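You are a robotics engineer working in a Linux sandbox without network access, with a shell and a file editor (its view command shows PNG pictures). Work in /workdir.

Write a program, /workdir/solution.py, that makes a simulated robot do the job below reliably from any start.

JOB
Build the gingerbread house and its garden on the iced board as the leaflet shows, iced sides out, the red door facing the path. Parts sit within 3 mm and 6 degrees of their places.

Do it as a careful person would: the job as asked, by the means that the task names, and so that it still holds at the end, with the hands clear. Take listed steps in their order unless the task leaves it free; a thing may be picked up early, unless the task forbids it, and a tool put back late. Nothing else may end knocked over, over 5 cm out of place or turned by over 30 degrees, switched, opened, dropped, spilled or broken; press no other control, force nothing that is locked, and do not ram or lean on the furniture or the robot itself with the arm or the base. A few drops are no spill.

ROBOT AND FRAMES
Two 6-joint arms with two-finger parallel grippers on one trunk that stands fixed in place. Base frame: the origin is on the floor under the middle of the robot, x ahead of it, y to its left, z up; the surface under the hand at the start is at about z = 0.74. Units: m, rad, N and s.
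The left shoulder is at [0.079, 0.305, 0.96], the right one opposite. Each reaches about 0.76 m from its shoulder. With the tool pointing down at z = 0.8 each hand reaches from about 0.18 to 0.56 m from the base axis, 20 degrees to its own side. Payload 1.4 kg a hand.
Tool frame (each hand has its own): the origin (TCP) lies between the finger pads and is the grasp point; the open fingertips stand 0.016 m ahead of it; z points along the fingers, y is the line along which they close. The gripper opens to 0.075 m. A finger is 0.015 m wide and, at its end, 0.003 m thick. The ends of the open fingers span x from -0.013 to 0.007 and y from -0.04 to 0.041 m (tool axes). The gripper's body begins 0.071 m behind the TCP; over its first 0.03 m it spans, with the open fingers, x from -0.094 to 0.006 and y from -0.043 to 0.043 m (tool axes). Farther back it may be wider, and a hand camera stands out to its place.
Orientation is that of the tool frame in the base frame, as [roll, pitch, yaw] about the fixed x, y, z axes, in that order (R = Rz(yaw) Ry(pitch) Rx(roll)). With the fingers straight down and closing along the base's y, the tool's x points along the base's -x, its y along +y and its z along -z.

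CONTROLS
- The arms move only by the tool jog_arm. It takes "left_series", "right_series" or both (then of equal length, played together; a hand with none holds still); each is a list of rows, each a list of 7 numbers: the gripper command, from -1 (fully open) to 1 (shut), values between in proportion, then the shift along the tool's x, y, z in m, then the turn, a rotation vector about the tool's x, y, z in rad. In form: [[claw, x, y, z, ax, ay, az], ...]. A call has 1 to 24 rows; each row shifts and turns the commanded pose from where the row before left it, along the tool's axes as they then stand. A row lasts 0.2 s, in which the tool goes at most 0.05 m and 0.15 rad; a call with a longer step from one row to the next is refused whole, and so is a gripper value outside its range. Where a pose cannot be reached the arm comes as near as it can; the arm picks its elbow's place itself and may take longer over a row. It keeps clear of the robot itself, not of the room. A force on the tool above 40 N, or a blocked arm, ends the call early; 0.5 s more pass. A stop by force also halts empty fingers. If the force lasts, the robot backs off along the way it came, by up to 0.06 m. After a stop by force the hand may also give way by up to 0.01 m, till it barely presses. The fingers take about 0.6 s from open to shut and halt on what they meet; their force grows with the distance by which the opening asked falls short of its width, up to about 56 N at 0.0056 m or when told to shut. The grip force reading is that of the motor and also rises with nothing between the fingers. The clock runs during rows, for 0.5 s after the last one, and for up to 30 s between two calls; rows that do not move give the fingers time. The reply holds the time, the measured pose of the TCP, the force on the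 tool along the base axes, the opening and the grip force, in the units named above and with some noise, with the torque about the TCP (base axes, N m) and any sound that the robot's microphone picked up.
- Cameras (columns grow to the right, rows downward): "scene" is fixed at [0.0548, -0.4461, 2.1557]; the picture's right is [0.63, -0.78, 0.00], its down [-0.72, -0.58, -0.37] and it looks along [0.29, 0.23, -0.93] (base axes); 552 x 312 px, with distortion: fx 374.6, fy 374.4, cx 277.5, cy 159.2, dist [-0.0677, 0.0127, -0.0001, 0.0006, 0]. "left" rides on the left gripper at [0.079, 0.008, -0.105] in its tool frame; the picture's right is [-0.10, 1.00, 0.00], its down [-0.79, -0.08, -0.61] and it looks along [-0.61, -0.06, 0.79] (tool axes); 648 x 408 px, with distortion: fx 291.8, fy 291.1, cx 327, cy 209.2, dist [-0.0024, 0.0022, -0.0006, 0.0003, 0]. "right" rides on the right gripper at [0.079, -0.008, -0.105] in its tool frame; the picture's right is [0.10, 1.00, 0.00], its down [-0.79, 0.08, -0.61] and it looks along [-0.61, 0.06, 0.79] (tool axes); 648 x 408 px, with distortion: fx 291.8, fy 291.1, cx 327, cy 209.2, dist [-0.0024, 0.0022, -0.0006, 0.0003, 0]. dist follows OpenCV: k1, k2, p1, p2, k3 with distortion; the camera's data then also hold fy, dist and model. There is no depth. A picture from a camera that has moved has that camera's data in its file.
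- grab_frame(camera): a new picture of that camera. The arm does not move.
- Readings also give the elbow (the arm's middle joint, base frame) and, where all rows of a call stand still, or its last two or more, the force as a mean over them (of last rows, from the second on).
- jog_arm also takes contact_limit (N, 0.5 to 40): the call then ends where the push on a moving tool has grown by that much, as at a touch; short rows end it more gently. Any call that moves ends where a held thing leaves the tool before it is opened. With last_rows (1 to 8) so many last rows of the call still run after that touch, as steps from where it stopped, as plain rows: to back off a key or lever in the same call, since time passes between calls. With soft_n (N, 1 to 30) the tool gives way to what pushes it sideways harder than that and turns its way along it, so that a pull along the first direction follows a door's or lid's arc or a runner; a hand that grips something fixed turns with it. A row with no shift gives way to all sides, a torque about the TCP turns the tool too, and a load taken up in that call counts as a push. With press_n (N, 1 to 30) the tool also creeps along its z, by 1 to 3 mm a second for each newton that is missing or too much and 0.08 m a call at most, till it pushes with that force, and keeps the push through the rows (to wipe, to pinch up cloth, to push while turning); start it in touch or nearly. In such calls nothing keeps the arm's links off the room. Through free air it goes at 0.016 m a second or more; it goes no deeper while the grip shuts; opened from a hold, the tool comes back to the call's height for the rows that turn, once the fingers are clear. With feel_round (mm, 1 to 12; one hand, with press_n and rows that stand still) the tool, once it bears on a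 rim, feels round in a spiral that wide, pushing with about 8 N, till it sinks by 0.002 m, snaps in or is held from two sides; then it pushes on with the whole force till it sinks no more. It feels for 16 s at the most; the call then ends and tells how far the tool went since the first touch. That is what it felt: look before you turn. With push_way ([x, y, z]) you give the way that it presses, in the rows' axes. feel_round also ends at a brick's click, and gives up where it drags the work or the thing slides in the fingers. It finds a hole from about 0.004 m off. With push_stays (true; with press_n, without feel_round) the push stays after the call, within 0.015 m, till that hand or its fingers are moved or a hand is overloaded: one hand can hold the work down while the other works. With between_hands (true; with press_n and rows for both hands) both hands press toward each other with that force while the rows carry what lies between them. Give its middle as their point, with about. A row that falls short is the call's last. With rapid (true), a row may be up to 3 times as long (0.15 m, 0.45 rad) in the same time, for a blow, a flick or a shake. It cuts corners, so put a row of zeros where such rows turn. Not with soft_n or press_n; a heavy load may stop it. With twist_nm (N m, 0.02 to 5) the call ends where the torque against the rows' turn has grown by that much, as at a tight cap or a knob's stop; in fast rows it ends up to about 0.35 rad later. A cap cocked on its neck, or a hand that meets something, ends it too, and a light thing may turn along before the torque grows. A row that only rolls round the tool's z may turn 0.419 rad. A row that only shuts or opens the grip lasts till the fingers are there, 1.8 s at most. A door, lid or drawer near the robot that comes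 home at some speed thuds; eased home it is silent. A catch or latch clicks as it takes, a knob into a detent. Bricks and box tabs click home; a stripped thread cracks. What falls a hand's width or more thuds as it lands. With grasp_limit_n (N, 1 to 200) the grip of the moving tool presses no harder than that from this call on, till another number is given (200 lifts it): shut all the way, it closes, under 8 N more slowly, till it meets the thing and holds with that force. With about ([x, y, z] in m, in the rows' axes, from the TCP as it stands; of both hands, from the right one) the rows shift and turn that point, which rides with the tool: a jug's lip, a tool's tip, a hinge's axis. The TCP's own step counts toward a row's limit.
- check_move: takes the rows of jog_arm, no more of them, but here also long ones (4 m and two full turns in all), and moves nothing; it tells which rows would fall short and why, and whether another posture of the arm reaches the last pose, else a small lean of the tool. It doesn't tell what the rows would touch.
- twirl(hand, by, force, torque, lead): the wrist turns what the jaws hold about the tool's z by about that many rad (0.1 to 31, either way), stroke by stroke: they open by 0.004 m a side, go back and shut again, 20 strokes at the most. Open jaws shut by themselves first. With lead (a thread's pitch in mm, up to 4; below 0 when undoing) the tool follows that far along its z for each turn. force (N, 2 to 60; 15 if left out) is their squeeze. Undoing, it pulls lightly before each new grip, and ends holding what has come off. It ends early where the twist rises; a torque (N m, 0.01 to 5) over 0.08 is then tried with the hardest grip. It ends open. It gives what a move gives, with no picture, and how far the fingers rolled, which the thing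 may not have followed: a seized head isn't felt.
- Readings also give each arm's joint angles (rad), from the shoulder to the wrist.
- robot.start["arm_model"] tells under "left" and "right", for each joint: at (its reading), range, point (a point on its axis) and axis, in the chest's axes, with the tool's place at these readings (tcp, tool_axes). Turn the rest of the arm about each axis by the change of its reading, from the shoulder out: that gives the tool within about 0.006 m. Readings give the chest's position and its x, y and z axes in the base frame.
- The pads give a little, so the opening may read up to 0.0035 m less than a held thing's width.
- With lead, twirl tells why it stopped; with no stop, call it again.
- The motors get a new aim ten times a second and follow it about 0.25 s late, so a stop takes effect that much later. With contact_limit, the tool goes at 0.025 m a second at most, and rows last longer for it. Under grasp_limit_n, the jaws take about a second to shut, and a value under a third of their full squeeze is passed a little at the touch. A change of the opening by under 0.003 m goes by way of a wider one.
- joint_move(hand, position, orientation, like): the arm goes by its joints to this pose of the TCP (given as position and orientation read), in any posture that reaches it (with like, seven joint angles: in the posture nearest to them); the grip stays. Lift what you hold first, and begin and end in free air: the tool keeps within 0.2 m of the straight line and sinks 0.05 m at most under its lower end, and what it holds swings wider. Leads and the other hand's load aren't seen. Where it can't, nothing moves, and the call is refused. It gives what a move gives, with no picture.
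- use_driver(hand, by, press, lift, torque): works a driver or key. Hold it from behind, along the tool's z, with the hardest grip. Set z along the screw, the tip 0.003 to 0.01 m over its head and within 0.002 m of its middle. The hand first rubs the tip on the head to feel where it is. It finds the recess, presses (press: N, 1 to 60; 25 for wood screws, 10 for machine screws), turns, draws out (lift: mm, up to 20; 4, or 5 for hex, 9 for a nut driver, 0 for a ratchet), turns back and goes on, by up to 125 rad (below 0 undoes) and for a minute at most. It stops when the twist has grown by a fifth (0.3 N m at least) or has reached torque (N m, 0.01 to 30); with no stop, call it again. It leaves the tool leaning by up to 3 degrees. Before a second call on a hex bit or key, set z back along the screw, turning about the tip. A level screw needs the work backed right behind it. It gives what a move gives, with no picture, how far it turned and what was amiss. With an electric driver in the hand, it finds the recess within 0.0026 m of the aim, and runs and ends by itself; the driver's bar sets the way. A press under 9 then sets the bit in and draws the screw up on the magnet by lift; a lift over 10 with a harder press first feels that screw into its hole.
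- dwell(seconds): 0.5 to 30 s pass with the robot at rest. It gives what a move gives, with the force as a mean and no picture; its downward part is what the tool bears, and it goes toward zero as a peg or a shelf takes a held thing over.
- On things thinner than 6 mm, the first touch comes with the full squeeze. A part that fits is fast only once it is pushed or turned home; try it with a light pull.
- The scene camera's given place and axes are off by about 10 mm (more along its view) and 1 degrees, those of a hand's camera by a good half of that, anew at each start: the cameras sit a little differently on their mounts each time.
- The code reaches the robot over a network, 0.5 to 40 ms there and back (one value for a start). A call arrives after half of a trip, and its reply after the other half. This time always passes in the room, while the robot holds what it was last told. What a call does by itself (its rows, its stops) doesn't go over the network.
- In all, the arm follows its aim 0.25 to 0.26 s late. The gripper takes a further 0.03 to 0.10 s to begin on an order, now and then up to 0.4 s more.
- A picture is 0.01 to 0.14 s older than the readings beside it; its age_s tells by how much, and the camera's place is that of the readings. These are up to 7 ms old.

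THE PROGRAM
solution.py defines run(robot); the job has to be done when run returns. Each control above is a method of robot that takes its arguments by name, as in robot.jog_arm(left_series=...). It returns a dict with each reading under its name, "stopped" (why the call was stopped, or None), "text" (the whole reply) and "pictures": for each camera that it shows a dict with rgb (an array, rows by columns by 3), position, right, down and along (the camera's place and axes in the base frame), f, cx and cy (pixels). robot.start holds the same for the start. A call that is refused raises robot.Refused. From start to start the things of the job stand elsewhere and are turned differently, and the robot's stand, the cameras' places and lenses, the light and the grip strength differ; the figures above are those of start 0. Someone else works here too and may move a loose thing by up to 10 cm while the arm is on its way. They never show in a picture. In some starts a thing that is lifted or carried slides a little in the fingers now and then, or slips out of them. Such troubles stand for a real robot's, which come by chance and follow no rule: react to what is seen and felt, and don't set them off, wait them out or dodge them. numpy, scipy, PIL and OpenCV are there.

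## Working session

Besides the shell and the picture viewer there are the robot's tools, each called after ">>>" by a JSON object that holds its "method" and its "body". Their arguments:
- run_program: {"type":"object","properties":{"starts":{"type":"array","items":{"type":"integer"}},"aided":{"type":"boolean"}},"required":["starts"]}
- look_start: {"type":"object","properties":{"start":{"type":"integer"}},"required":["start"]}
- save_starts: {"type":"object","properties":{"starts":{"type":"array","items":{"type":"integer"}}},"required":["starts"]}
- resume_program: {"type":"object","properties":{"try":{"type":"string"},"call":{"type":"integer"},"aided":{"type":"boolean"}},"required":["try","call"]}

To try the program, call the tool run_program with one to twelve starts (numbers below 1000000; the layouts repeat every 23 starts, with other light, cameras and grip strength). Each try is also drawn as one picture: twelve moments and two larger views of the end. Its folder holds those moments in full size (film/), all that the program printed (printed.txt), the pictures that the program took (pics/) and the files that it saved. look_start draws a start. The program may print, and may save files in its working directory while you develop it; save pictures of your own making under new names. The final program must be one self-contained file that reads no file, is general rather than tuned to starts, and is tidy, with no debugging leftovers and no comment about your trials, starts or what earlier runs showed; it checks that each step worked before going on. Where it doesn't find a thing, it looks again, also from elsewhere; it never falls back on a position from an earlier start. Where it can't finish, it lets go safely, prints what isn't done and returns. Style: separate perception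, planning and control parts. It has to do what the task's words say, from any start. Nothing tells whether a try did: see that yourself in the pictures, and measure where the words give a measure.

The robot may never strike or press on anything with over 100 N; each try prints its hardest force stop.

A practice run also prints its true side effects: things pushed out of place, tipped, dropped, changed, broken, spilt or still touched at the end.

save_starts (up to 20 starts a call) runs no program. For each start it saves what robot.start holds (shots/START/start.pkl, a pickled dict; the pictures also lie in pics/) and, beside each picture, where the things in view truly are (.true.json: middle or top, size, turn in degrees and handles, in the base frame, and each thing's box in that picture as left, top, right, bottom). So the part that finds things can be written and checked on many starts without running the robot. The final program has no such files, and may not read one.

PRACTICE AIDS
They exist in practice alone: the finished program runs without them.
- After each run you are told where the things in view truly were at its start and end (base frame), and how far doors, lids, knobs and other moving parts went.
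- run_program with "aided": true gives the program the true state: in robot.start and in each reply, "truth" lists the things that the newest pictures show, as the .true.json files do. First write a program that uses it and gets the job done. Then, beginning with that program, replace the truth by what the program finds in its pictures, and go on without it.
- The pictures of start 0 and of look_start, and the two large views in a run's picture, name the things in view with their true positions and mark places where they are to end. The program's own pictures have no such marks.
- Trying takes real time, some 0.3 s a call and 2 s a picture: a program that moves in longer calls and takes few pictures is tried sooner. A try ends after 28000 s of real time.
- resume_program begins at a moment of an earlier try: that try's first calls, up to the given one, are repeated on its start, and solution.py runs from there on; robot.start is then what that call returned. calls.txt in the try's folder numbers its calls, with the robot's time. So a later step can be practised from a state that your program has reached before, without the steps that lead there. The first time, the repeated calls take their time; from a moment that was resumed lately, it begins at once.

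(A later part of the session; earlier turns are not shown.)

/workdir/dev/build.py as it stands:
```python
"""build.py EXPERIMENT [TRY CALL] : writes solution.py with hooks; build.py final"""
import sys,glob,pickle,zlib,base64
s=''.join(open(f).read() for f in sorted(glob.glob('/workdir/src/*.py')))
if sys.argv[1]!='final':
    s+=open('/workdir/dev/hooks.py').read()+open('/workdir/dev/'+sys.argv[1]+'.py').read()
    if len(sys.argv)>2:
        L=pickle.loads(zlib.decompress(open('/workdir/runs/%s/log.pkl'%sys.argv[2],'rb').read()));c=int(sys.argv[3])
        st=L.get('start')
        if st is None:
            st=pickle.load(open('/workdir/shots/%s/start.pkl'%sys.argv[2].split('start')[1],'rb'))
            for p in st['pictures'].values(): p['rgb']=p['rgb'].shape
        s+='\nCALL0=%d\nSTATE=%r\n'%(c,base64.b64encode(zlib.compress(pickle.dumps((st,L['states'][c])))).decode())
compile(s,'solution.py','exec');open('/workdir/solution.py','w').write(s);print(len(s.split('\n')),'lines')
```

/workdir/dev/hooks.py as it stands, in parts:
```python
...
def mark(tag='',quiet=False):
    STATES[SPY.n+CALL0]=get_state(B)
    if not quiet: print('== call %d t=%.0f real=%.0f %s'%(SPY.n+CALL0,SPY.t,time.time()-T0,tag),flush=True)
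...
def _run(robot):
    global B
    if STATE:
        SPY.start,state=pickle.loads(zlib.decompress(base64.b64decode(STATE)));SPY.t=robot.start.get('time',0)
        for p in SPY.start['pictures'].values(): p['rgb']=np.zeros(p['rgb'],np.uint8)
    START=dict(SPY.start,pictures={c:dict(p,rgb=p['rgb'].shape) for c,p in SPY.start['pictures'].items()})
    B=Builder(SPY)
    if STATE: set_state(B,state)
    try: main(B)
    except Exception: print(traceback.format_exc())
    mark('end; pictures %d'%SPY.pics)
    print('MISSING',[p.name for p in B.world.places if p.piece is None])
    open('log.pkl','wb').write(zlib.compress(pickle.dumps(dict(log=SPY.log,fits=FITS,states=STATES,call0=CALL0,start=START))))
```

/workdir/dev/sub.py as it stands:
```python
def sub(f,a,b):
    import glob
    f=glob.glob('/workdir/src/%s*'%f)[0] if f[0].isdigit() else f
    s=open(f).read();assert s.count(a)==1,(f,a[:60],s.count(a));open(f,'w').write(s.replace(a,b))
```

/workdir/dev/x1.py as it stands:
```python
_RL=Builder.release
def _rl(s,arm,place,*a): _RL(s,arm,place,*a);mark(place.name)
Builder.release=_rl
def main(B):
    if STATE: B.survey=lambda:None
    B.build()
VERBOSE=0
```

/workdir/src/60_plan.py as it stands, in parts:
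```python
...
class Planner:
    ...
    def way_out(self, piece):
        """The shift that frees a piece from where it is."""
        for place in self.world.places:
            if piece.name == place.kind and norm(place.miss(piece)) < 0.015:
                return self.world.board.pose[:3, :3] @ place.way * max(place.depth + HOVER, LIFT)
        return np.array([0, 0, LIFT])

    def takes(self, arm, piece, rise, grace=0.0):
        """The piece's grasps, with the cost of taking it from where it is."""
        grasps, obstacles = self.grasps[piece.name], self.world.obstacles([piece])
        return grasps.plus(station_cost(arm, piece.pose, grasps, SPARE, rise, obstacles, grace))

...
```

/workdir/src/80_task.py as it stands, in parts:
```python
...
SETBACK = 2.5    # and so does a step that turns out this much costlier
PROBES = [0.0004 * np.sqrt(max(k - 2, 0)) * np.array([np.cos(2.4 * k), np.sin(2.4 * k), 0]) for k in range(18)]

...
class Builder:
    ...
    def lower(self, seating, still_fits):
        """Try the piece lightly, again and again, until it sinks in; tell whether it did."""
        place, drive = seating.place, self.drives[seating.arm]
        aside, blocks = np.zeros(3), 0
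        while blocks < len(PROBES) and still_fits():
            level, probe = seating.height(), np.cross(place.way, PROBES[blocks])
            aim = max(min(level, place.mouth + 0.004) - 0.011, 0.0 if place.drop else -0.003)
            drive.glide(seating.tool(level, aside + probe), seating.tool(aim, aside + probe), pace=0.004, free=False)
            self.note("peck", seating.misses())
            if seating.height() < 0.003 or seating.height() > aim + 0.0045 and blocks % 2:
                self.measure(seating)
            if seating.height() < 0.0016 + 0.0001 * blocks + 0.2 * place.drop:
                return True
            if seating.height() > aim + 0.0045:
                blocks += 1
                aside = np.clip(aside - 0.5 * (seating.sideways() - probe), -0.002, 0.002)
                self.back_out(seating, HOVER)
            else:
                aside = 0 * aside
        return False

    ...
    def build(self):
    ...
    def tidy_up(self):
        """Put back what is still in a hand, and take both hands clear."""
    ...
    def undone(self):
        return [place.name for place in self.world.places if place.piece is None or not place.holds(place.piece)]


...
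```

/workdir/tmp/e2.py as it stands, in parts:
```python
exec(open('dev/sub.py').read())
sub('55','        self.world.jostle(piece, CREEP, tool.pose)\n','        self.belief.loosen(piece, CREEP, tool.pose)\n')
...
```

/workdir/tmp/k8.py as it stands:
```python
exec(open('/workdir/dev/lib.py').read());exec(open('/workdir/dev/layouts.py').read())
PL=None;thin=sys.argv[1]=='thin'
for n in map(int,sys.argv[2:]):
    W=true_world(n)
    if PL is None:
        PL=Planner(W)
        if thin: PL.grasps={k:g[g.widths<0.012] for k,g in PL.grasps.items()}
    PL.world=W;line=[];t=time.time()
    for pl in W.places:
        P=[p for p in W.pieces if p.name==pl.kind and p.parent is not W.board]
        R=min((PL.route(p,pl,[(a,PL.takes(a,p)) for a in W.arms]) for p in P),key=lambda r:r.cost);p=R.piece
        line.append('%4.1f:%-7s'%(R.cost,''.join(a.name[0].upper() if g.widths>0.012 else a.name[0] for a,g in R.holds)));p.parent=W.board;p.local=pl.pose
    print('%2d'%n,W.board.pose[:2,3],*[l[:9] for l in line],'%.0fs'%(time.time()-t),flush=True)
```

```bash
cd /workdir; cat > tmp/e3.py <<'EOF'
exec(open('dev/sub.py').read())
H='/workdir/dev/hooks.py'
open(H,'a').write('''_RL=Builder.release
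def _rl(s,seating): _RL(s,seating);mark(seating.place.name)
Builder.release=_rl
''')
sub(H,"""    print('MISSING',[p.name for p in B.world.places if p.piece is None])""","""    print('MISSING',B.undone(),'cpu %.0f'%time.process_time())""")
open('/workdir/dev/x1.py','w').write('''
def main(B):
    if STATE: B.survey=lambda:None
    B.build();B.tidy_up()
VERBOSE=0
''')
sub('80',"""PROBES = [0.0004 * np.sqrt(max(k - 2, 0)) * np.array([np.cos(2.4 * k), np.sin(2.4 * k), 0]) for k in range(18)]""",
"""PROBES = [0.0004 * np.sqrt(max(k - 2, 0)) * np.array([np.cos(2.4 * k), np.sin(2.4 * k)]) for k in range(18)]""")
sub('80',"""np.cross(place.way, PROBES[blocks])""","""PROBES[blocks] @ [np.cross((0, 1, 0), place.way), (0, 1, 0)]""")
sub('/workdir/tmp/k8.py',"PL.takes(a,p)","PL.takes(a,p,PL.way_out(p))")
EOF
python3 tmp/e3.py; python3 dev/build.py x1; (timeout 550 python3 tmp/k8.py all 0 1 2 3 4 5 6 7 8 9 10 11 > tmp/k8a.txt 2>&1 &  timeout 550 python3 tmp/k8.py all 12 13 14 15 16 17 18 19 20 21 22 > tmp/k8b.txt 2>&1; wait); cat tmp/k8a.txt tmp/k8b.txt
```

```text
2810 lines
 0 [ 0.505 -0.15 ] 11.0:rlR   2.0:L     6.9:r    12.8:lr    2.4:r     7.4:lr    2.2:r     1.6:r     0.7:r     0.4:r     0.2:r     1.6:r     1.5:r    4s
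 1 [ 0.555 -0.05 ] 12.7:LrL   1.9:L    11.6:l    11.7:l     7.0:lr    9.2:lr    4.8:r    12.2:rlr  10.2:rlr   1.4:r     0.8:r     2.5:r     1.7:r    5s
 2 [ 0.505 -0.1  ]  9.9:lr    0.6:l     8.9:lr   12.5:lr    5.8:lr    5.9:l     2.7:r     2.8:r     2.9:r     0.5:r     0.3:r     1.7:r     1.6:r    4s
 3 [0.555 0.   ] 11.0:rlR   2.0:L     7.0:l    12.6:lr    2.0:r     7.1:lr   14.8:rl   12.3:rlr  10.7:rlr  12.9:rlr  10.0:rlr   3.1:R     2.4:r    18s
 4 [ 0.505 -0.15 ] 11.4:rlR   2.0:L     6.9:r    12.8:lr    5.4:r     7.8:lr    2.2:r     2.5:r     2.7:r     6.4:l     0.3:r     2.5:r     1.6:r    3s
 5 [0.505 0.   ]  9.0:Lr    0.6:l     4.6:l     7.0:l     5.8:lr    9.4:lr    6.4:r    12.2:rlr   2.4:r     0.8:r     0.4:r     2.1:r     1.7:r    6s
 6 [0.505 0.   ] 10.2:Lr    1.9:L     3.3:l     7.0:l     6.6:lr    8.7:lr    4.1:r    12.2:rlr   0.9:r     0.8:r     0.5:r     2.1:r     1.7:r    5s
 7 [0.555 0.05 ] 11.1:lrL   2.0:L     3.3:l    12.6:lr    2.1:l     6.9:lr    9.5:rl   12.2:rlr  10.2:rlr   0.2:l     0.8:r     2.0:l     2.6:R    16s
 8 [0.505 0.   ]  5.7:lr    1.0:l     2.9:l     7.1:l     6.7:lr    7.7:lr    4.1:r    12.2:rlr   2.2:r     0.8:l     0.5:r     2.1:l     1.9:r    6s
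 9 [0.505 0.   ]  9.7:Lr    2.0:L     3.0:l     7.1:l     inf:      inf:      4.1:r    12.2:rlr  10.5:rlr   1.0:r     0.5:r     2.1:l     2.0:r    4s
10 [ 0.505 -0.05 ] 12.5:LrL   2.0:L     7.1:l    10.3:lr   13.0:lrl   inf:      3.8:r    12.2:rlr   0.9:r     0.7:r     0.3:r     2.1:l     1.6:r    7s
11 [0.505 0.05 ]  6.1:lr    1.9:L     2.8:l     3.4:l     1.3:l     7.0:lr    9.2:rl   12.2:rlr  10.3:rlr   3.5:l     0.7:r     2.1:l     1.8:r    14s
12 [ 0.505 -0.05 ]  5.7:lr    0.6:l     3.7:r    13.1:lr    2.2:r     7.3:lr    6.1:r    12.3:rlr  10.6:rlr   1.4:r     1.4:r     2.2:r     1.7:r    7s
13 [ 0.505 -0.05 ]  8.8:Lr    0.5:l     9.3:lr   11.3:l     5.6:lr    7.5:lr    3.8:r    12.2:rlr   1.0:r     0.7:r     0.3:r     2.2:r     1.7:r    6s
14 [ 0.505 -0.05 ]  5.2:lr    2.0:L     3.4:r    12.8:lr    1.0:r     7.3:lr    3.9:r    12.2:rlr   0.8:r     0.6:l     0.3:r     2.1:l     1.6:r    6s
15 [ 0.505 -0.05 ]  5.5:lr    0.8:l     5.3:r    13.0:lr    1.7:r     7.4:lr    3.8:r    12.2:rlr   1.1:r     0.7:r     0.4:r     2.2:r     1.7:r    7s
16 [ 0.555 -0.15 ] 10.9:rlR   1.3:r     3.1:r    12.8:lr    0.7:r     7.3:lr    3.8:r     3.3:r    10.1:rlr   0.9:r     0.7:r     1.8:r     1.7:r    4s
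17 [ 0.555 -0.1  ] 11.5:lrL   1.4:l    12.2:lr   15.2:l     5.7:lr   11.5:lrl   6.1:r    12.2:rlr   3.2:r     0.8:r     0.4:r     2.1:r     1.6:r    7s
18 [ 0.505 -0.05 ] 12.1:Lr    0.4:l     9.3:lr   11.3:l     5.6:lr    9.4:lr    3.9:r    12.2:rlr   0.8:r     0.7:r     0.4:r     2.1:r     1.7:r    6s
19 [ 0.555 -0.05 ] 10.9:rlR   2.0:L     7.2:r    12.7:lr    1.0:r     7.3:lr   14.7:rl   12.2:rlr   3.4:r     1.2:r     0.4:r     2.2:r     1.7:r    18s
20 [ 0.505 -0.1  ] 10.9:Lr    2.0:L     8.2:l    12.5:lr    7.2:r     7.6:lr    2.7:r     2.7:r     1.1:r     0.6:r     0.3:r     1.8:r     1.6:r    4s
21 [ 0.505 -0.05 ]  2.0:l     1.4:r     3.4:r    12.7:lr    0.7:r     7.4:lr    3.8:r    12.2:rlr   0.7:r     0.7:r     0.5:r     2.1:r     1.7:r    5s
22 [ 0.505 -0.1  ]  9.2:lr    0.7:l     3.3:r    13.2:lr    2.3:r     5.6:l     4.9:r     2.8:r     0.8:r     0.7:r     0.3:r     1.8:r     1.6:r    5s
```

>>> {"method": "run_program", "body": {"starts": [23,26,30,34,39,42,44,45], "aided": true}}

```text
start 23: the program ran to its end; ended at 410 s after 255 calls; force stops 0; side effects: gb front broken; picture: runs/041_start23/film.png
truly, at the start (base frame, m): gingerbread door gable middle [0.61, 0.251, 0.806], turned -103.0 degrees; gingerbread window gable middle [0.579, 0.113, 0.806], turned -103.0 degrees; gingerbread side wall middle [0.504, 0.275, 0.775], turned -103.0 degrees; gingerbread side wall middle [0.473, 0.136, 0.775], turned -103.0 degrees; gingerbread roof panel middle [0.557, 0.263, 0.79], turned -103.0 degrees; gingerbread roof panel middle [0.526, 0.124, 0.79], turned -103.0 degrees; peppermint stick middle [0.432, -0.462, 0.771], turned -14.0 degrees; tall gingerbread tree middle [0.403, -0.374, 0.791], turned -104.0 degrees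; small gingerbread tree middle [0.385, -0.446, 0.781], turned -104.0 degrees; gingerbread fence middle [0.351, -0.359, 0.769], turned -104.0 degrees; gingerbread fence middle [0.332, -0.434, 0.769], turned -104.0 degrees; candy cane middle [0.316, -0.497, 0.784], turned -104.0 degrees; candy cane middle [0.366, -0.52, 0.784], turned -104.0 degrees; garden piece rack middle [0.382, -0.449, 0.755], turned -104.0 degrees; iced house board middle [0.505, -0.15, 0.753], turned -90.0 degrees; wall panel rack middle [0.541, 0.194, 0.749], turned -103.0 degrees
truly, at the end (base frame, m): gingerbread door gable middle [-7.75, -0.3, -59.952], turned -103.0 degrees; gingerbread window gable middle [0.58, -0.15, 0.815], turned 90.0 degrees; gingerbread side wall middle [0.504, 0.275, 0.775], turned -103.0 degrees; gingerbread side wall middle [0.473, 0.136, 0.775], turned -103.0 degrees; gingerbread roof panel middle [0.557, 0.263, 0.79], turned -103.0 degrees; gingerbread roof panel middle [0.526, 0.124, 0.79], turned -103.0 degrees; peppermint stick middle [0.432, -0.462, 0.771], turned -14.0 degrees; tall gingerbread tree middle [0.403, -0.374, 0.791], turned -104.0 degrees; small gingerbread tree middle [0.385, -0.446, 0.781], turned -104.0 degrees; gingerbread fence middle [0.351, -0.359, 0.769], turned -104.0 degrees; gingerbread fence middle [0.332, -0.434, 0.769], turned -104.0 degrees; candy cane middle [0.316, -0.497, 0.784], turned -104.0 degrees; candy cane middle [0.366, -0.52, 0.784], turned -104.0 degrees; garden piece rack middle [0.382, -0.449, 0.755], turned -104.0 degrees
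  !! call 93 STOPPED stopped in row 2 (left hand): the held thing left the tool; the commanded pose is now the measured one
  !! call 93 heard: crash
Trying again: the left hand missed the door gable.
Trying again: the left hand missed the door gable.
Trying again: the left hand missed the door gable.
Trying again: the left hand missed the door gable.
Trying again: the left hand missed the door gable.
Trying again: the left hand missed the door gable.
Trying again: the left hand missed the door gable.
== call 255 t=410 real=305 end; pictures 56
MISSING ['front gable', 'left wall', 'right wall', 'left roof', 'right roof', 'ridge', 'left cane', 'right cane', 'left tree', 'right tree', 'left fen

start 26: the program ran to its end; ended at 836 s after 490 calls; force stops 0; side effects: none; picture: runs/041_start26/film.png
truly, at the start (base frame, m): gingerbread door gable middle [0.532, 0.385, 0.806], turned -108.0 degrees; gingerbread window gable middle [0.487, 0.25, 0.806], turned -108.0 degrees; gingerbread side wall middle [0.43, 0.419, 0.775], turned -108.0 degrees; gingerbread side wall middle [0.385, 0.284, 0.775], turned -108.0 degrees; gingerbread roof panel middle [0.481, 0.402, 0.79], turned -108.0 degrees; gingerbread roof panel middle [0.436, 0.267, 0.79], turned -108.0 degrees; peppermint stick middle [0.619, -0.291, 0.771], turned 17.0 degrees; tall gingerbread tree middle [0.548, -0.232, 0.791], turned -73.0 degrees; small gingerbread tree middle [0.57, -0.302, 0.781], turned -73.0 degrees; gingerbread fence middle [0.496, -0.246, 0.769], turned -73.0 degrees; gingerbread fence middle [0.519, -0.32, 0.769], turned -73.0 degrees; candy cane middle [0.538, -0.382, 0.784], turned -73.0 degrees; candy cane middle [0.593, -0.376, 0.784], turned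 -73.0 degrees; wall panel rack middle [0.459, 0.334, 0.749], turned -108.0 degrees; garden piece rack middle [0.569, -0.307, 0.755], turned -73.0 degrees
truly, at the end (base frame, m): gingerbread door gable middle [0.551, 0.001, 0.815], turned -91.0 degrees; gingerbread window gable middle [0.63, 0.001, 0.815], turned 90.0 degrees; gingerbread side wall middle [0.59, -0.042, 0.795], turned 0.0 degrees; gingerbread side wall middle [0.591, 0.043, 0.795], turned 180.0 degrees; gingerbread roof panel middle [0.592, -0.033, 0.845], turned 0.0 degrees; gingerbread roof panel middle [0.592, 0.035, 0.845], turned -180.0 degrees; peppermint stick middle [0.413, -0.108, 0.746], turned -154.0 degrees; tall gingerbread tree middle [0.548, -0.232, 0.791], turned -73.0 degrees; small gingerbread tree middle [0.57, -0.302, 0.781], turned -73.0 degrees; gingerbread fence middle [0.496, -0.246, 0.769], turned -73.0 degrees; gingerbread fence middle [0.519, -0.32, 0.769], turned -73.0 degrees; candy cane middle [0.538, -0.382, 0.784], turned -73.0 degrees; candy cane middle [0.593, -0.376, 0.784], turned -73.0 degrees; wall panel rack middle [0.459, 0.334, 0.749], turned -108.0 degrees
   SLID fit22 [ -5   0   1 -93 614  21]
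   SLID fit60 [ -1   0   3   3 -15  -4]
   SLID fit110 [  1   2   2 162  -7 -53]
  !! call 482 STOPPED stopped in row 5 (left hand): the held thing left the tool; the commanded pose is now the measured one
  !! call 482 heard: thud
Trying again: a piece has slipped out of the fingers.
Trying again: no way to bring the ridge to its place.
Trying again: no way to bring the ridge to its place.
Trying again: no way to bring the ridge to its place.
== call 490 t=836 real=855 end; pictures 154
MISSING ['ridge', 'left cane', 'right cane', 'left tree', 'right tree', 'left fence', 'right fence'] cpu 169

start 30: the program ran to its end; ended at 142 s after 73 calls; force stops 0; side effects: none; picture: runs/041_start30/film.png
truly, at the start (base frame, m): gingerbread door gable middle [0.632, 0.411, 0.806], turned -116.0 degrees; gingerbread window gable middle [0.57, 0.283, 0.806], turned -116.0 degrees; gingerbread side wall middle [0.535, 0.458, 0.775], turned -116.0 degrees; gingerbread side wall middle [0.473, 0.331, 0.775], turned -116.0 degrees; gingerbread roof panel middle [0.584, 0.435, 0.79], turned -116.0 degrees; gingerbread roof panel middle [0.522, 0.307, 0.79], turned -116.0 degrees; peppermint stick middle [0.498, -0.231, 0.771], turned 24.0 degrees; tall gingerbread tree middle [0.421, -0.179, 0.791], turned -66.0 degrees; small gingerbread tree middle [0.451, -0.247, 0.781], turned -66.0 degrees; gingerbread fence middle [0.371, -0.199, 0.769], turned -66.0 degrees; gingerbread fence middle [0.402, -0.271, 0.769], turned -66.0 degrees; candy cane middle [0.428, -0.33, 0.784], turned -66.0 degrees; candy cane middle [0.481, -0.318, 0.784], turned -66.0 degrees; garden piece rack middle [0.45, -0.252, 0.755], turned -66.0 degrees; wall panel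 rack middle [0.553, 0.371, 0.749], turned -116.0 degrees
truly, at the end (base frame, m): gingerbread door gable middle [0.632, 0.411, 0.806], turned -116.0 degrees; gingerbread window gable middle [0.371, 0.063, 0.749], turned 160.0 degrees; gingerbread side wall middle [0.535, 0.458, 0.775], turned -116.0 degrees; gingerbread side wall middle [0.473, 0.331, 0.775], turned -116.0 degrees; gingerbread roof panel middle [0.584, 0.435, 0.79], turned -116.0 degrees; gingerbread roof panel middle [0.522, 0.307, 0.79], turned -116.0 degrees; peppermint stick middle [0.498, -0.231, 0.771], turned 24.0 degrees; tall gingerbread tree middle [0.421, -0.179, 0.791], turned -66.0 degrees; small gingerbread tree middle [0.451, -0.247, 0.781], turned -66.0 degrees; gingerbread fence middle [0.371, -0.199, 0.769], turned -66.0 degrees; gingerbread fence middle [0.402, -0.271, 0.769], turned -66.0 degrees; candy cane middle [0.428, -0.33, 0.784], turned -66.0 degrees; candy cane middle [0.481, -0.318, 0.784], turned -66.0 degrees; garden piece rack middle [0.45, -0.252, 0.755], turned -66.0 degrees
   SLID fit13 [-1  0  3  7 -5 -1]
   TRACK FAILED    fit18 N 38r 39l: window gable 152/0.39, right finger 139/0.70, right finger 56/0.98, left finger 52/0.46, left finger 51/0.80 | lef
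  !! call 69 STOPPED stopped in row 15 (left hand): the held thing left the tool; the commanded pose is now the measured one
Trying again: a piece has slipped out of the fingers.
Trying again: no way to bring the back gable to its place.
Trying again: no way to bring the back gable to its place.
Trying again: no way to bring the back gable to its place.
Trying again: no way to bring the back gable to its place.
Trying again: no way to bring the back gable to its place.
== call 73 t=142 real=142 end; pictures 18
MISSING ['back gable', 'front gable', 'left wall', 'right wall', 'left roof', 'right roof', 'ridge', 'left cane', 'right cane', 'left tree', 'right tr

start 34: the program ran to its end; ended at 359 s after 222 calls; force stops 0; side effects: gb front broken; picture: runs/041_start34/film.png
truly, at the start (base frame, m): gingerbread door gable middle [0.551, 0.471, 0.806], turned -89.0 degrees; gingerbread window gable middle [0.553, 0.329, 0.806], turned -89.0 degrees; gingerbread side wall middle [0.443, 0.47, 0.775], turned -89.0 degrees; gingerbread side wall middle [0.445, 0.328, 0.775], turned -89.0 degrees; gingerbread roof panel middle [0.497, 0.47, 0.79], turned -89.0 degrees; gingerbread roof panel middle [0.499, 0.328, 0.79], turned -89.0 degrees; peppermint stick middle [0.545, -0.267, 0.771], turned 9.0 degrees; tall gingerbread tree middle [0.483, -0.198, 0.791], turned -81.0 degrees; small gingerbread tree middle [0.495, -0.271, 0.781], turned -81.0 degrees; gingerbread fence middle [0.429, -0.205, 0.769], turned -81.0 degrees; candy cane middle [0.453, -0.346, 0.784], turned -81.0 degrees; candy cane middle [0.508, -0.347, 0.784], turned -81.0 degrees; garden piece rack middle [0.494, -0.275, 0.755], turned -81.0 degrees; wall panel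 rack middle [0.498, 0.399, 0.749], turned -89.0 degrees
truly, at the end (base frame, m): gingerbread door gable middle [-7.75, -0.1, -59.952], turned -89.0 degrees; gingerbread window gable middle [0.58, 0.051, 0.815], turned 90.0 degrees; gingerbread side wall middle [0.443, 0.47, 0.775], turned -89.0 degrees; gingerbread side wall middle [0.445, 0.328, 0.775], turned -89.0 degrees; gingerbread roof panel middle [0.497, 0.47, 0.79], turned -89.0 degrees; gingerbread roof panel middle [0.499, 0.328, 0.79], turned -89.0 degrees; peppermint stick middle [0.545, -0.267, 0.771], turned 9.0 degrees; tall gingerbread tree middle [0.483, -0.198, 0.791], turned -81.0 degrees; small gingerbread tree middle [0.495, -0.271, 0.781], turned -81.0 degrees; gingerbread fence middle [0.429, -0.205, 0.769], turned -81.0 degrees; gingerbread fence middle [0.442, -0.282, 0.769], turned -81.0 degrees; candy cane middle [0.453, -0.346, 0.784], turned -81.0 degrees; candy cane middle [0.508, -0.347, 0.784], turned -81.0 degrees; wall panel rack middle [0.498, 0.399, 0.749], turned -89.0 degrees; garden piece rack middle [0.494, -0.275, 0.755], turned -81.0 degrees
  !! call 79 heard: crash
Trying again: the left hand missed the door gable.
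Trying again: the left hand missed the door gable.
Trying again: the left hand missed the door gable.
Trying again: the left hand missed the door gable.
Trying again: the left hand missed the door gable.
Trying again: the left hand missed the door gable.
Trying again: the left hand missed the door gable.
Trying again: the left hand missed the door gable.
== call 222 t=359 real=267 end; pictures 49
MISSING ['front gable', 'left wall', 'right wall', 'left roof', 'right roof', 'ridge', 'left cane', 'right cane', 'left tree', 'right tree', 'left fen

start 39: the program ran to its end; ended at 304 s after 129 calls; force stops 0; side effects: gb back broken; bit~0/6 is still touched; picture: runs/041_start39/film.png
truly, at the start (base frame, m): gingerbread door gable middle [0.564, 0.227, 0.806], turned -113.0 degrees; gingerbread window gable middle [0.509, 0.096, 0.806], turned -113.0 degrees; gingerbread side wall middle [0.465, 0.269, 0.775], turned -113.0 degrees; gingerbread side wall middle [0.41, 0.138, 0.775], turned -113.0 degrees; gingerbread roof panel middle [0.515, 0.248, 0.79], turned -113.0 degrees; gingerbread roof panel middle [0.46, 0.117, 0.79], turned -113.0 degrees; peppermint stick middle [0.553, -0.478, 0.771], turned 3.0 degrees; tall gingerbread tree middle [0.499, -0.403, 0.791], turned -87.0 degrees; small gingerbread tree middle [0.502, -0.477, 0.781], turned -87.0 degrees; gingerbread fence middle [0.445, -0.403, 0.769], turned -87.0 degrees; gingerbread fence middle [0.449, -0.481, 0.769], turned -87.0 degrees; candy cane middle [0.452, -0.546, 0.784], turned -87.0 degrees; candy cane middle [0.506, -0.553, 0.784], turned -87.0 degrees; wall panel rack middle [0.487, 0.182, 0.749], turned -113.0 degrees; garden piece rack middle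 [0.501, -0.481, 0.755], turned -87.0 degrees
truly, at the end (base frame, m): gingerbread door gable middle [0.564, 0.227, 0.806], turned -113.0 degrees; gingerbread window gable middle [-7.667, 0.665, -59.996], turned 48.0 degrees; gingerbread side wall middle [0.465, 0.269, 0.775], turned -113.0 degrees; gingerbread side wall middle [0.41, 0.138, 0.775], turned -113.0 degrees; gingerbread roof panel middle [0.515, 0.248, 0.79], turned -113.0 degrees; gingerbread roof panel middle [0.46, 0.117, 0.79], turned -113.0 degrees; peppermint stick middle [0.553, -0.478, 0.771], turned 3.0 degrees; tall gingerbread tree middle [0.499, -0.403, 0.791], turned -87.0 degrees; small gingerbread tree middle [0.502, -0.477, 0.781], turned -87.0 degrees; gingerbread fence middle [0.445, -0.403, 0.769], turned -87.0 degrees; gingerbread fence middle [0.449, -0.481, 0.769], turned -87.0 degrees; candy cane middle [0.452, -0.546, 0.784], turned -87.0 degrees; candy cane middle [0.506, -0.553, 0.784], turned -87.0 degrees
  !! call 63 STOPPED stopped in row 2 (right hand): the held thing left the tool; the commanded pose is now the measured one
  !! call 63 heard: crash
Trying again: the right hand missed the window gable.
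   TRACK FAILED    fit22 N 73r: window gable 170/0.06, right finger 75/0.45, right finger 119/0.60, left finger 51/0.98, left finger 151/0.42 | left h
Trying again: the window gable cannot be made out in the fingers.
   TRACK FAILED    fit26 N 76r: window gable 217/0.01, right finger 102/0.52, right finger 112/0.39, left finger 49/0.84, left finger 62/0.77 | left h
   TRACK FAILED    fit70 N 119r: window gable 151/0.05, right finger 94/0.77, right finger 164/0.57, left finger 45/0.00 | 
   TRACK FAILED    fit74 N 123r: window gable 107/0.10, right finger 127/0.76, right finger 165/0.73, left finger 23/0.00 | left hand 0.9/1, right han
   TRACK FAILED    fit78 N 127r: window gable 135/0.03, right finger 79/0.16, right finger 165/0.70, left finger 43/1.00, left finger 69/0.78 | left h
== call 129 t=304 real=287 end; pictures 32
MISSING ['back gable', 'front gable', 'left wall', 'right wall', 'left roof', 'right roof', 'ridge', 'left cane', 'right cane', 'left tree', 'right tr

start 42: the program ran to its end; ended at 1191 s after 737 calls; force stops 0; side effects: none; picture: runs/041_start42/film.png
truly, at the start (base frame, m): gingerbread door gable middle [0.476, 0.324, 0.806], turned -105.0 degrees; gingerbread window gable middle [0.438, 0.187, 0.806], turned -105.0 degrees; gingerbread side wall middle [0.372, 0.353, 0.775], turned -105.0 degrees; gingerbread side wall middle [0.334, 0.216, 0.775], turned -105.0 degrees; gingerbread roof panel middle [0.424, 0.339, 0.79], turned -105.0 degrees; gingerbread roof panel middle [0.386, 0.202, 0.79], turned -105.0 degrees; peppermint stick middle [0.574, -0.386, 0.771], turned -4.0 degrees; tall gingerbread tree middle [0.529, -0.305, 0.791], turned -94.0 degrees; small gingerbread tree middle [0.525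, -0.379, 0.781], turned -94.0 degrees; gingerbread fence middle [0.476, -0.299, 0.769], turned -94.0 degrees; gingerbread fence middle [0.47, -0.377, 0.769], turned -94.0 degrees; candy cane middle [0.466, -0.442, 0.784], turned -94.0 degrees; candy cane middle [0.52, -0.456, 0.784], turned -94.0 degrees; wall panel rack middle [0.405, 0.27, 0.749], turned -105.0 degrees; garden piece rack middle [0.522, -0.383, 0.755], turned -94.0 degrees
truly, at the end (base frame, m): gingerbread door gable middle [0.55, -0.05, 0.815], turned -90.0 degrees; gingerbread window gable middle [0.63, -0.05, 0.814], turned 90.0 degrees; gingerbread side wall middle [0.59, -0.092, 0.795], turned 0.0 degrees; gingerbread side wall middle [0.591, -0.007, 0.795], turned -180.0 degrees; gingerbread roof panel middle [0.59, -0.084, 0.845], turned 0.0 degrees; gingerbread roof panel middle [0.591, -0.015, 0.845], turned -180.0 degrees; peppermint stick middle [0.59, -0.05, 0.88], turned -90.0 degrees; tall gingerbread tree middle [0.51, 0.038, 0.799], turned -90.0 degrees; small gingerbread tree middle [0.51, -0.138, 0.789], turned -91.0 degrees; gingerbread fence middle [0.463, 0.008, 0.777], turned -90.0 degrees; gingerbread fence middle [0.463, -0.108, 0.777], turned -90.0 degrees; candy cane middle [0.502, -0.005, 0.792], turned 83.0 degrees; candy cane middle [0.501, -0.095, 0.792], turned -91.0 degrees; wall panel rack middle [0.405, 0.27, 0.749], turned -106.0 degrees
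   SLID fit26 [ -4   0  -2 -22  30  22]
Trying again: the right hand missed the wall.
   SLID fit95 [ -2   0   0   5 -69   1]
   TRACK FAILED    fit109 N 453r 454l: cane 109/0.04, right finger 119/0.71, right finger 122/0.82, left finger 96/0.74, left finger 160/0.68 | right 
   SLID fit135 [  0   0   0 -12 -60   5]
== call 737 t=1191 real=1130 end; pictures 232
MISSING [] cpu 108

start 44: the program ran to its end; ended at 814 s after 512 calls; force stops 0; side effects: none; picture: runs/041_start44/film.png
truly, at the start (base frame, m): gingerbread door gable middle [0.443, 0.328, 0.806], turned -109.0 degrees; gingerbread window gable middle [0.396, 0.194, 0.806], turned -109.0 degrees; gingerbread side wall middle [0.341, 0.364, 0.775], turned -109.0 degrees; gingerbread side wall middle [0.294, 0.23, 0.775], turned -109.0 degrees; gingerbread roof panel middle [0.392, 0.346, 0.79], turned -109.0 degrees; gingerbread roof panel middle [0.345, 0.212, 0.79], turned -109.0 degrees; peppermint stick middle [0.547, -0.378, 0.771], turned -31.0 degrees; tall gingerbread tree middle [0.544, -0.286, 0.791], turned -121.0 degrees; small gingerbread tree middle [0.506, -0.349, 0.781], turned -121.0 degrees; gingerbread fence middle [0.499, -0.256, 0.769], turned -121.0 degrees; gingerbread fence middle [0.459, -0.323, 0.769], turned -121.0 degrees; candy cane middle [0.426, -0.379, 0.784], turned -121.0 degrees; candy cane middle [0.467, -0.415, 0.784], turned -121.0 degrees; iced house board middle [0.505, -0.05, 0.753], turned -90.0 degrees; wall panel rack middle [0.368, 0.279, 0.749], turned -109.0 degrees; garden piece rack middle [0.502, -0.352, 0.755], turned -121.0 degrees
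truly, at the end (base frame, m): gingerbread door gable middle [0.5, -0.05, 0.814], turned -91.0 degrees; gingerbread window gable middle [0.58, -0.05, 0.815], turned 90.0 degrees; gingerbread side wall middle [0.541, -0.092, 0.795], turned 0.0 degrees; gingerbread side wall middle [0.541, -0.008, 0.795], turned 180.0 degrees; gingerbread roof panel middle [0.539, -0.084, 0.845], turned -1.0 degrees; gingerbread roof panel middle [0.541, -0.016, 0.845], turned 179.0 degrees; peppermint stick middle [0.534, -0.05, 0.88], turned 89.0 degrees; tall gingerbread tree middle [0.544, -0.286, 0.791], turned -120.0 degrees; small gingerbread tree middle [0.506, -0.349, 0.781], turned -121.0 degrees; gingerbread fence middle [0.499, -0.256, 0.769], turned -121.0 degrees; gingerbread fence middle [0.459, -0.323, 0.769], turned -121.0 degrees; candy cane middle [0.451, -0.094, 0.793], turned -91.0 degrees; candy cane middle [0.451, -0.005, 0.792], turned 90.0 degrees; wall panel rack middle [0.368, 0.279, 0.749], turned -109.0 degrees; garden piece rack middle [0.502, -0.351, 0.755], turned -121.0 degrees
   SLID fit17 [ -1   0   0  -4 156  -7]
   SLID fit57 [  0   0  -5  -3 -10  -3]
   SLID fit65 [-2  0 -4  2 21  4]
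   SLID fit80 [   0   -2    1 -116   -2   71]
Trying again: no free way for the right arm.
Trying again: no free way for the right arm.
Trying again: no free way for the right arm.
Trying again: no free way for the right arm.
Trying again: no free way for the right arm.
== call 512 t=814 real=746 end; pictures 169
MISSING ['ridge', 'left tree', 'right tree', 'left fence', 'right fence'] cpu 59

start 45: the program ran to its end; ended at 777 s after 495 calls; force stops 0; side effects: none; picture: runs/041_start45/film.png
truly, at the start (base frame, m): gingerbread door gable middle [0.453, 0.333, 0.806], turned -78.0 degrees; gingerbread window gable middle [0.483, 0.194, 0.806], turned -78.0 degrees; gingerbread side wall middle [0.348, 0.31, 0.775], turned -78.0 degrees; gingerbread side wall middle [0.378, 0.171, 0.775], turned -78.0 degrees; gingerbread roof panel middle [0.401, 0.322, 0.79], turned -78.0 degrees; gingerbread roof panel middle [0.431, 0.183, 0.79], turned -78.0 degrees; peppermint stick middle [0.581, -0.426, 0.771], turned -24.0 degrees; tall gingerbread tree middle [0.568, -0.334, 0.791], turned -114.0 degrees; small gingerbread tree middle [0.537, -0.402, 0.781], turned -114.0 degrees; gingerbread fence middle [0.519, -0.31, 0.769], turned -114.0 degrees; gingerbread fence middle [0.487, -0.382, 0.769], turned -114.0 degrees; candy cane middle [0.46, -0.441, 0.784], turned -114.0 degrees; candy cane middle [0.506, -0.472, 0.784], turned -114.0 degrees; wall panel rack middle [0.416, 0.252, 0.749], turned -78.0 degrees; garden piece rack middle [0.534, -0.405, 0.755], turned -114.0 degrees
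truly, at the end (base frame, m): gingerbread door gable middle [0.5, -0.1, 0.814], turned -90.0 degrees; gingerbread window gable middle [0.58, -0.1, 0.815], turned 90.0 degrees; gingerbread side wall middle [0.541, -0.141, 0.795], turned 0.0 degrees; gingerbread side wall middle [0.54, -0.058, 0.795], turned -180.0 degrees; gingerbread roof panel middle [0.54, -0.134, 0.845], turned 0.0 degrees; gingerbread roof panel middle [0.54, -0.065, 0.845], turned 180.0 degrees; peppermint stick middle [0.541, -0.1, 0.88], turned 90.0 degrees; tall gingerbread tree middle [0.568, -0.336, 0.791], turned -113.0 degrees; small gingerbread tree middle [0.537, -0.402, 0.781], turned -114.0 degrees; gingerbread fence middle [0.519, -0.311, 0.769], turned -114.0 degrees; gingerbread fence middle [0.487, -0.382, 0.769], turned -114.0 degrees; candy cane middle [0.454, -0.055, 0.792], turned 77.0 degrees; candy cane middle [0.451, -0.145, 0.792], turned -90.0 degrees; wall panel rack middle [0.416, 0.252, 0.749], turned -78.0 degrees
Trying again: no free way for the left arm.
  !! call 299 STOPPED stopped in row 5 (right hand): the held thing left the tool; the commanded pose is now the measured one
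Trying again: a piece has slipped out of the fingers.
  !! call 317 STOPPED stopped in row 2 (right hand): the held thing left the tool; the commanded pose is now the measured one
   TRACK FAILED    fit123 N 439r 440l: cane 59/0.36, board 1337/0.91, door gable 493/0.91, window gable 45/0.91, roof 1097/0.91, roof 1651/0.93, wall 
Trying again: the cane cannot be made out in the fingers.
Trying again: no free way for the right arm.
Trying again: no free way for the right arm.
Trying again: no free way for the right arm.
== call 495 t=777 real=717 end; pictures 159
MISSING ['left tree', 'right tree', 'left fence', 'right fence'] cpu 65
```

```bash
cd /workdir; for s in 23 34 39; do echo "== $s"; cut -c1-260 runs/041_start$s/notes.txt | head -32; done
```

```text
== 23
REJ   fit4 N 0l: left finger 145/0.32, left finger 136/0.62 | left camera 12.0/9
 > locate board
 > locate garden rack
 > locate board
 > locate panel rack
 > take 10.4 r(w7 19,67 z-9+0-5 y+0-10+0 c0.4) l(w7 28,15 z+0+0+10 y+0-10+0 c0.3) r(w7 -30,36 z+5+0-9 y+0-10+0 c0.9)
 > hand_over 9.8 l(w7 28,15 z+0+0+10 y+0-10+0 c0.3)
 > hand_over 5.2 r(w7 -30,36 z+5+0-9 y+0-10+0 c0.7)
 > insert 0.4 
 s73(1.1 -3.1 17.1) p74(0.0 0.3 5.2)F1 p75(-2.0 -0.2 -0.4)F3 s77(-0.3 -0.5 -0.1) placed81(0.2 -0.3 0.3)
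== call 81 t=141 real=159 back gable
 > take 2.0 l(w67 0,93 z+0+9-5 y-10+0+0 c1.8)
  !! call 93 STOPPED stopped in row 2 (left hand): the held thing left the tool; the commanded pose is now the measured one
  !! call 93 heard: crash
   96 pinch left 67.0 -> 62.9 mm 0.1 N
Trying again: the left hand missed the door gable.
 > take 3.6 l(w67 0,92 z+0+10-3 y-10+0+0 c3.3)
REJ   fit26 N 102l: door gable 12/0.00 | 
 > locate panel rack
   117 pinch left 67.0 -> 63.6 mm 0.1 N
Trying again: the left hand missed the door gable.
 > take 5.4 l(w67 0,93 z+0+9-5 y-10+0+0 c5.1)
REJ   fit30 N 123l: door gable 343/0.01, roof 61/0.98, roof 124/1.00 | panel rack 1.0/0
 > locate panel rack
   140 pinch left 67.0 -> 64.3 mm 0.1 N
Trying again: the left hand missed the door gable.
 > take 6.8 l(w67 0,93 z+0+10-3 y-10+0+0 c6.6)
REJ   fit34 N 146l: door gable 14/0.00 | 
 > locate panel rack
   161 pinch left 67.0 -> 63.7 mm 0.0 N
Trying again: the left hand missed the door gable.
 > take 8.5 l(w67 0,93 z+0+9-5 y-10+0+0 c8.3)
== 34
REJ   fit3 R 0s: leaflet 143/0.31 | scene camera 1.9/2, leaflet 42.3/64
REJ   fit4 R 0s: leaflet 140/0.36 | scene camera 1.5/1, leaflet 36.3/94
REJ   fit5 R 0s: leaflet 102/0.10 | scene camera 1.0/2, leaflet 8.8/50
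 > locate board
 > locate garden rack
 > locate board
 > locate panel rack
REJ   fit12 R 11s: leaflet 142/0.36 | scene camera 0.8/1, leaflet 54.3/103
REJ   fit13 R 11s: leaflet 142/0.35 | scene camera 0.7/1, leaflet 47.3/74
REJ   fit14 R 11s: leaflet 123/0.13 | leaflet 18.7/72
 > take 5.9 l(w7 31,36 z-5+0-9 y+0-10+0 c0.7) r(w7 -34,51 z+9+0-5 y+0+10+0 c0.5)
 > hand_over 5.2 r(w7 -34,51 z+9+0-5 y+0+10+0 c0.5)
 > insert 0.2 
 s60(0.1 0.6 20.5) p61(1.0 -2.1 3.3)F1 p62(0.6 -0.8 0.0)F3 s64(-0.2 0.4 0.4) placed68(-0.4 0.3 0.4)
== call 68 t=122 real=131 back gable
 > take 1.9 l(w67 0,94 z+0+7-7 y-10+0+0 c1.8)
  !! call 79 heard: crash
   82 pinch left 67.0 -> 64.3 mm 0.0 N
Trying again: the left hand missed the door gable.
 > take 2.5 l(w67 0,92 z+0+10-3 y-10+0+0 c2.4)
REJ   fit28 N 88l:  | left hand 0.8/1, door gable 0.9/1
 > locate panel rack
   104 pinch left 67.0 -> 63.1 mm 0.0 N
Trying again: the left hand missed the door gable.
 > take 3.2 l(w67 0,95 z+0+3-10 y-10+0+0 c2.9)
   123 pinch left 67.0 -> 63.3 mm 0.0 N
Trying again: the left hand missed the door gable.
 > take 4.5 l(w67 0,92 z+0+10-3 y-10+0+0 c4.4)
REJ   fit35 N 130l: door gable 16/0.12 | panel rack 1.2/2
 > locate panel rack
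REJ   fit38 F 140l: wall 473/0.45 | 
Trying again: the left hand missed the door gable.
== 39
 > locate board
 > locate garden rack
 > locate board
 > locate panel rack
 > take 10.9 r(w7 18,68 z-7+0-7 y+0-10+0 c0.3) l(w7 19,11 z-7+0+7 y+0-10+0 c0.2) r(w67 0,93 z+0-9-5 y+10+0+0 c1.8)
 > hand_over 10.5 l(w7 19,11 z-7+0+7 y+0-10+0 c0.2)
 > hand_over 6.1 r(w67 0,93 z+0-9-5 y+10+0+0 c1.8)
  !! call 63 STOPPED stopped in row 2 (right hand): the held thing left the tool; the commanded pose is now the measured one
  !! call 63 heard: crash
   67 pinch right 67.0 -> 64.1 mm 0.0 N
Trying again: the right hand missed the window gable.
 > hand_over 7.4 r(w67 0,92 z+0-10-3 y+10+0+0 c3.1)
   TRACK FAILED    fit22 N 73r: window gable 170/0.06, right finger 75/0.45, right finger 119/0.60, left finger 51/0.98, left finger 151/0.42 | left hand 1.2/5, right hand 3.0/3, window gable 1.3/4
Trying again: the window gable cannot be made out in the fingers.
 > hand_over 7.8 r(w67 0,94 z+0-7-7 y+10+0+0 c3.6)
   TRACK FAILED    fit26 N 76r: window gable 217/0.01, right finger 102/0.52, right finger 112/0.39, left finger 49/0.84, left finger 62/0.77 | left hand 1.2/1, right hand 1.4/2
Trying again: the window gable cannot be made out in the fingers.
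 > hand_over 9.7 r(w67 0,92 z+0-10-3 y+10+0+0 c5.5)
   TRACK FAILED    fit30 N 81r: window gable 188/0.03, right finger 131/0.64, right finger 69/0.39, left finger 48/0.73, left finger 67/0.31 | right hand 0.7/1, window gable 1.1/2
Trying again: the window gable cannot be made out in the fingers.
 > hand_over 10.2 r(w67 0,94 z+0-7-7 y+10+0+0 c5.9)
   TRACK FAILED    fit34 N 84r: window gable 349/0.02, right finger 137/0.77, right finger 109/0.57, left finger 126/0.33 | right hand 0.8/2
Trying again: the window gable cannot be made out in the fingers.
 > hand_over 12.0 r(w67 0,93 z+0-10-3 y+10+0+0 c7.8)
   TRACK FAILED    fit38 N 88r: window gable 178/0.03, right finger 57/0.35, right finger 126/0.72, left finger 67/0.15 | left hand 2.0/3, right hand 1.7/3
Trying again: the window gable cannot be made out in the fingers.
 > hand_over 12.4 r(w67 0,99 z+0-7-7 y+10+0+0 c8.1)
   TRACK FAILED    fit42 N 91r: window gable 150/0.03, right finger 75/0.60, right finger 164/0.73, left finger 16/0.94, left finger 68/0.04 | right hand 1.5/4, window gable 0.8/4
Trying again: the window gable cannot be made out in the fingers.
 > hand_over 14.2 r(w67 0,92 z+0-10-3 y+10+0+0 c10.0)
   TRACK FAILED    fit46 N 95r: window gable 23/0.00, right finger 94/0.19, right finger 82/0.18, left finger 91/0.03, left finger 138/0.70 | left hand 1.9/2, right hand 2.6/4
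Trying again: the window gable cannot be made out in the fingers.
```

```bash
cd /workdir; cat > dev/grip.py <<'EOF'
"""grip.py RUN c0 c1 : asked opening, readings"""
import sys,pickle,zlib,glob,numpy as np
L=pickle.loads(zlib.decompress(open(sorted(glob.glob('/workdir/runs/%s*'%sys.argv[1]))[0]+'/log.pkl','rb').read()))
for c in range(int(sys.argv[2]),int(sys.argv[3])+1):
    n,kw,k=L['log'][c-1-L['call0']]
    if n!='jog_arm': print(c,n,kw);continue
    key=next(a for a in kw if 'series' in a);s=key.split('_')[0];R=np.array(kw[key])
    print(c,s,'t%.1f rows %d'%(k['time'],len(R)),'ask %.1f->%.1f'%((1-R[0,0])*37.5,(1-R[-1,0])*37.5),'move',np.round(R[:,1:4].sum(0)*1e3,1),'w %.1f F %.1f'%(k[s+'_grip_width']*1e3,k[s+'_finger_force']),k[s+'_force'],k['stopped'] or '')
EOF
python3 dev/grip.py 041_start34 70 82; python3 dev/grip.py 041_start23 86 95; python3 dev/grip.py 041_start39 56 65; grep -h "pinch" runs/041_*/notes.txt runs/040_*/notes.txt | grep -v "0\.[01] N" | head -30
```

```text
70 left t128.5 rows 3 ask 75.0->75.0 move [ 4.5 25.2  5.5] w 74.7 F 0.0 [-0.3, -0.3, 1.1] 
71 left t129.8 rows 2 ask 75.0->0.0 move [-5.6 -1.3 -4.4] w 0.0 F 44.7 [0.1, 1.0, 0.7] 
72 left t131.2 rows 2 ask 0.0->75.0 move [-0.9 -1.8  0.3] w 74.8 F 0.1 [0.2, -0.2, 0.3] 
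73 grab_frame {'camera': 'left'}
74 left t132.7 rows 4 ask 75.0->75.0 move [-2.4  0.5 43.6] w 74.8 F 0.1 [-1.5, -0.4, 1.0] 
75 grab_frame {'camera': 'left'}
76 left t134.7 rows 6 ask 75.0->75.0 move [-0.1 -1.5 42.2] w 74.8 F 0.0 [-1.4, -0.2, 0.7] 
77 grab_frame {'camera': 'left'}
78 left t136.0 rows 3 ask 75.0->75.0 move [4.7 3.8 0.7] w 74.8 F 0.0 [-1.9, -0.7, -0.5] 
79 left t137.8 rows 2 ask 75.0->66.4 move [-2.3 -1.7 -2.7] w 66.8 F 0.0 [-0.5, -0.9, 0.2] 
80 left t139.3 rows 2 ask 66.4->65.4 move [-0.8 -1.   0.1] w 65.8 F 0.1 [-0.3, -1.0, -0.7] 
81 left t140.8 rows 2 ask 65.4->64.4 move [-0.1 -0.5 -0. ] w 64.3 F 0.1 [-0.2, -1.1, -0.1] 
82 left t141.7 rows 2 ask 64.4->63.4 move [-0.1 -0.1  0.1] w 64.3 F 0.0 [-0.6, 0.1, -1.4] 
86 grab_frame {'camera': 'left'}
87 left t152.8 rows 6 ask 75.0->75.0 move [34.4 10.  60.8] w 75.0 F 0.1 [-1.7, 0.8, 0.2] 
88 grab_frame {'camera': 'left'}
89 left t154.8 rows 6 ask 75.0->75.0 move [ 0.1 -3.3 42.5] w 75.0 F 0.1 [-1.0, 0.0, 0.2] 
90 grab_frame {'camera': 'left'}
91 left t156.1 rows 3 ask 75.0->75.0 move [-0.3 -0.9  2.7] w 75.0 F 0.1 [-1.8, 0.5, 0.3] 
92 left t157.2 rows 2 ask 75.0->66.4 move [-0.6  0.4 -3.8] w 66.7 F 4.0 [0.2, 0.7, 0.0] 
93 left t158.4 rows 2 ask 66.4->65.4 move [-0.5  0.8 -0.6] w 65.4 F 0.0 [-1.0, -0.2, -0.2] stopped in row 2 (left hand): the held thing left the tool; the commanded pose is now the measured one
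94 left t159.4 rows 2 ask 65.4->65.4 move [-0.4 -0.4 -0. ] w 65.4 F 0.0 [0.2, 0.2, -0.2] 
95 left t160.8 rows 2 ask 65.4->64.4 move [-0.1  0.  -0.1] w 64.1 F 0.0 [1.1, 0.1, -0.4] 
56 grab_frame {'camera': 'right'}
57 grab_frame {'camera': 'left'}
58 right t111.2 rows 3 ask 75.0->75.0 move [10.4  5.5  6.2] w 74.7 F 0.1 [1.3, -0.6, -0.5] 
59 right t112.9 rows 6 ask 75.0->75.0 move [-7.2 -7.9 48.4] w 74.7 F 0.1 [0.5, 0.7, 0.5] 
60 grab_frame {'camera': 'right'}
61 grab_frame {'camera': 'left'}
62 right t114.5 rows 3 ask 75.0->75.0 move [ 3.   6.5 -3.4] w 74.7 F 0.1 [2.1, -0.9, 0.3] 
63 right t116.0 rows 2 ask 75.0->66.4 move [-1.1 -0.6 -0.1] w 66.8 F 0.0 [-0.1, -0.4, 0.0] stopped in row 2 (right hand): the held thing left the tool; the commanded pose is now the measured one
64 right t117.0 rows 2 ask 66.4->66.4 move [0.5 0.8 0.6] w 66.8 F 0.1 [0.5, -0.4, 0.8] 
65 right t118.1 rows 2 ask 66.4->65.4 move [-0.4 -0.4 -0. ] w 65.8 F 0.0 [-0.6, -1.0, -1.2] 
   58 pinch left 67.0 -> 66.4 mm 9.2 N
   108 pinch left 67.0 -> 66.3 mm 9.4 N
   139 pinch left 67.0 -> 66.6 mm 9.0 N
   479 pinch left 10.8 -> 9.2 mm 54.2 N
   64 pinch left 67.0 -> 67.1 mm 4.6 N
   66 pinch right 67.0 -> 66.3 mm 7.4 N
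   98 pinch left 67.0 -> 66.5 mm 6.5 N
   459 pinch right 7.7 -> 7.6 mm 43.4 N
   510 pinch right 7.7 -> 7.8 mm 11.1 N
   298 pinch right 10.8 -> 9.7 mm 55.2 N
   402 pinch right 7.7 -> 7.9 mm 11.1 N
   79 pinch left 67.0 -> 66.2 mm 9.6 N
   254 pinch right 10.8 -> 9.7 mm 28.2 N
   275 pinch left 10.8 -> 9.7 mm 58.8 N
   374 pinch right 10.8 -> 10.1 mm 28.4 N
   524 pinch right 7.7 -> 7.9 mm 12.0 N
   363 pinch right 10.8 -> 9.6 mm 57.0 N
   328 pinch right 10.8 -> 10.0 mm 24.7 N
   377 pinch left 10.8 -> 10.0 mm 25.5 N
   402 pinch right 10.8 -> 10.0 mm 25.2 N
```

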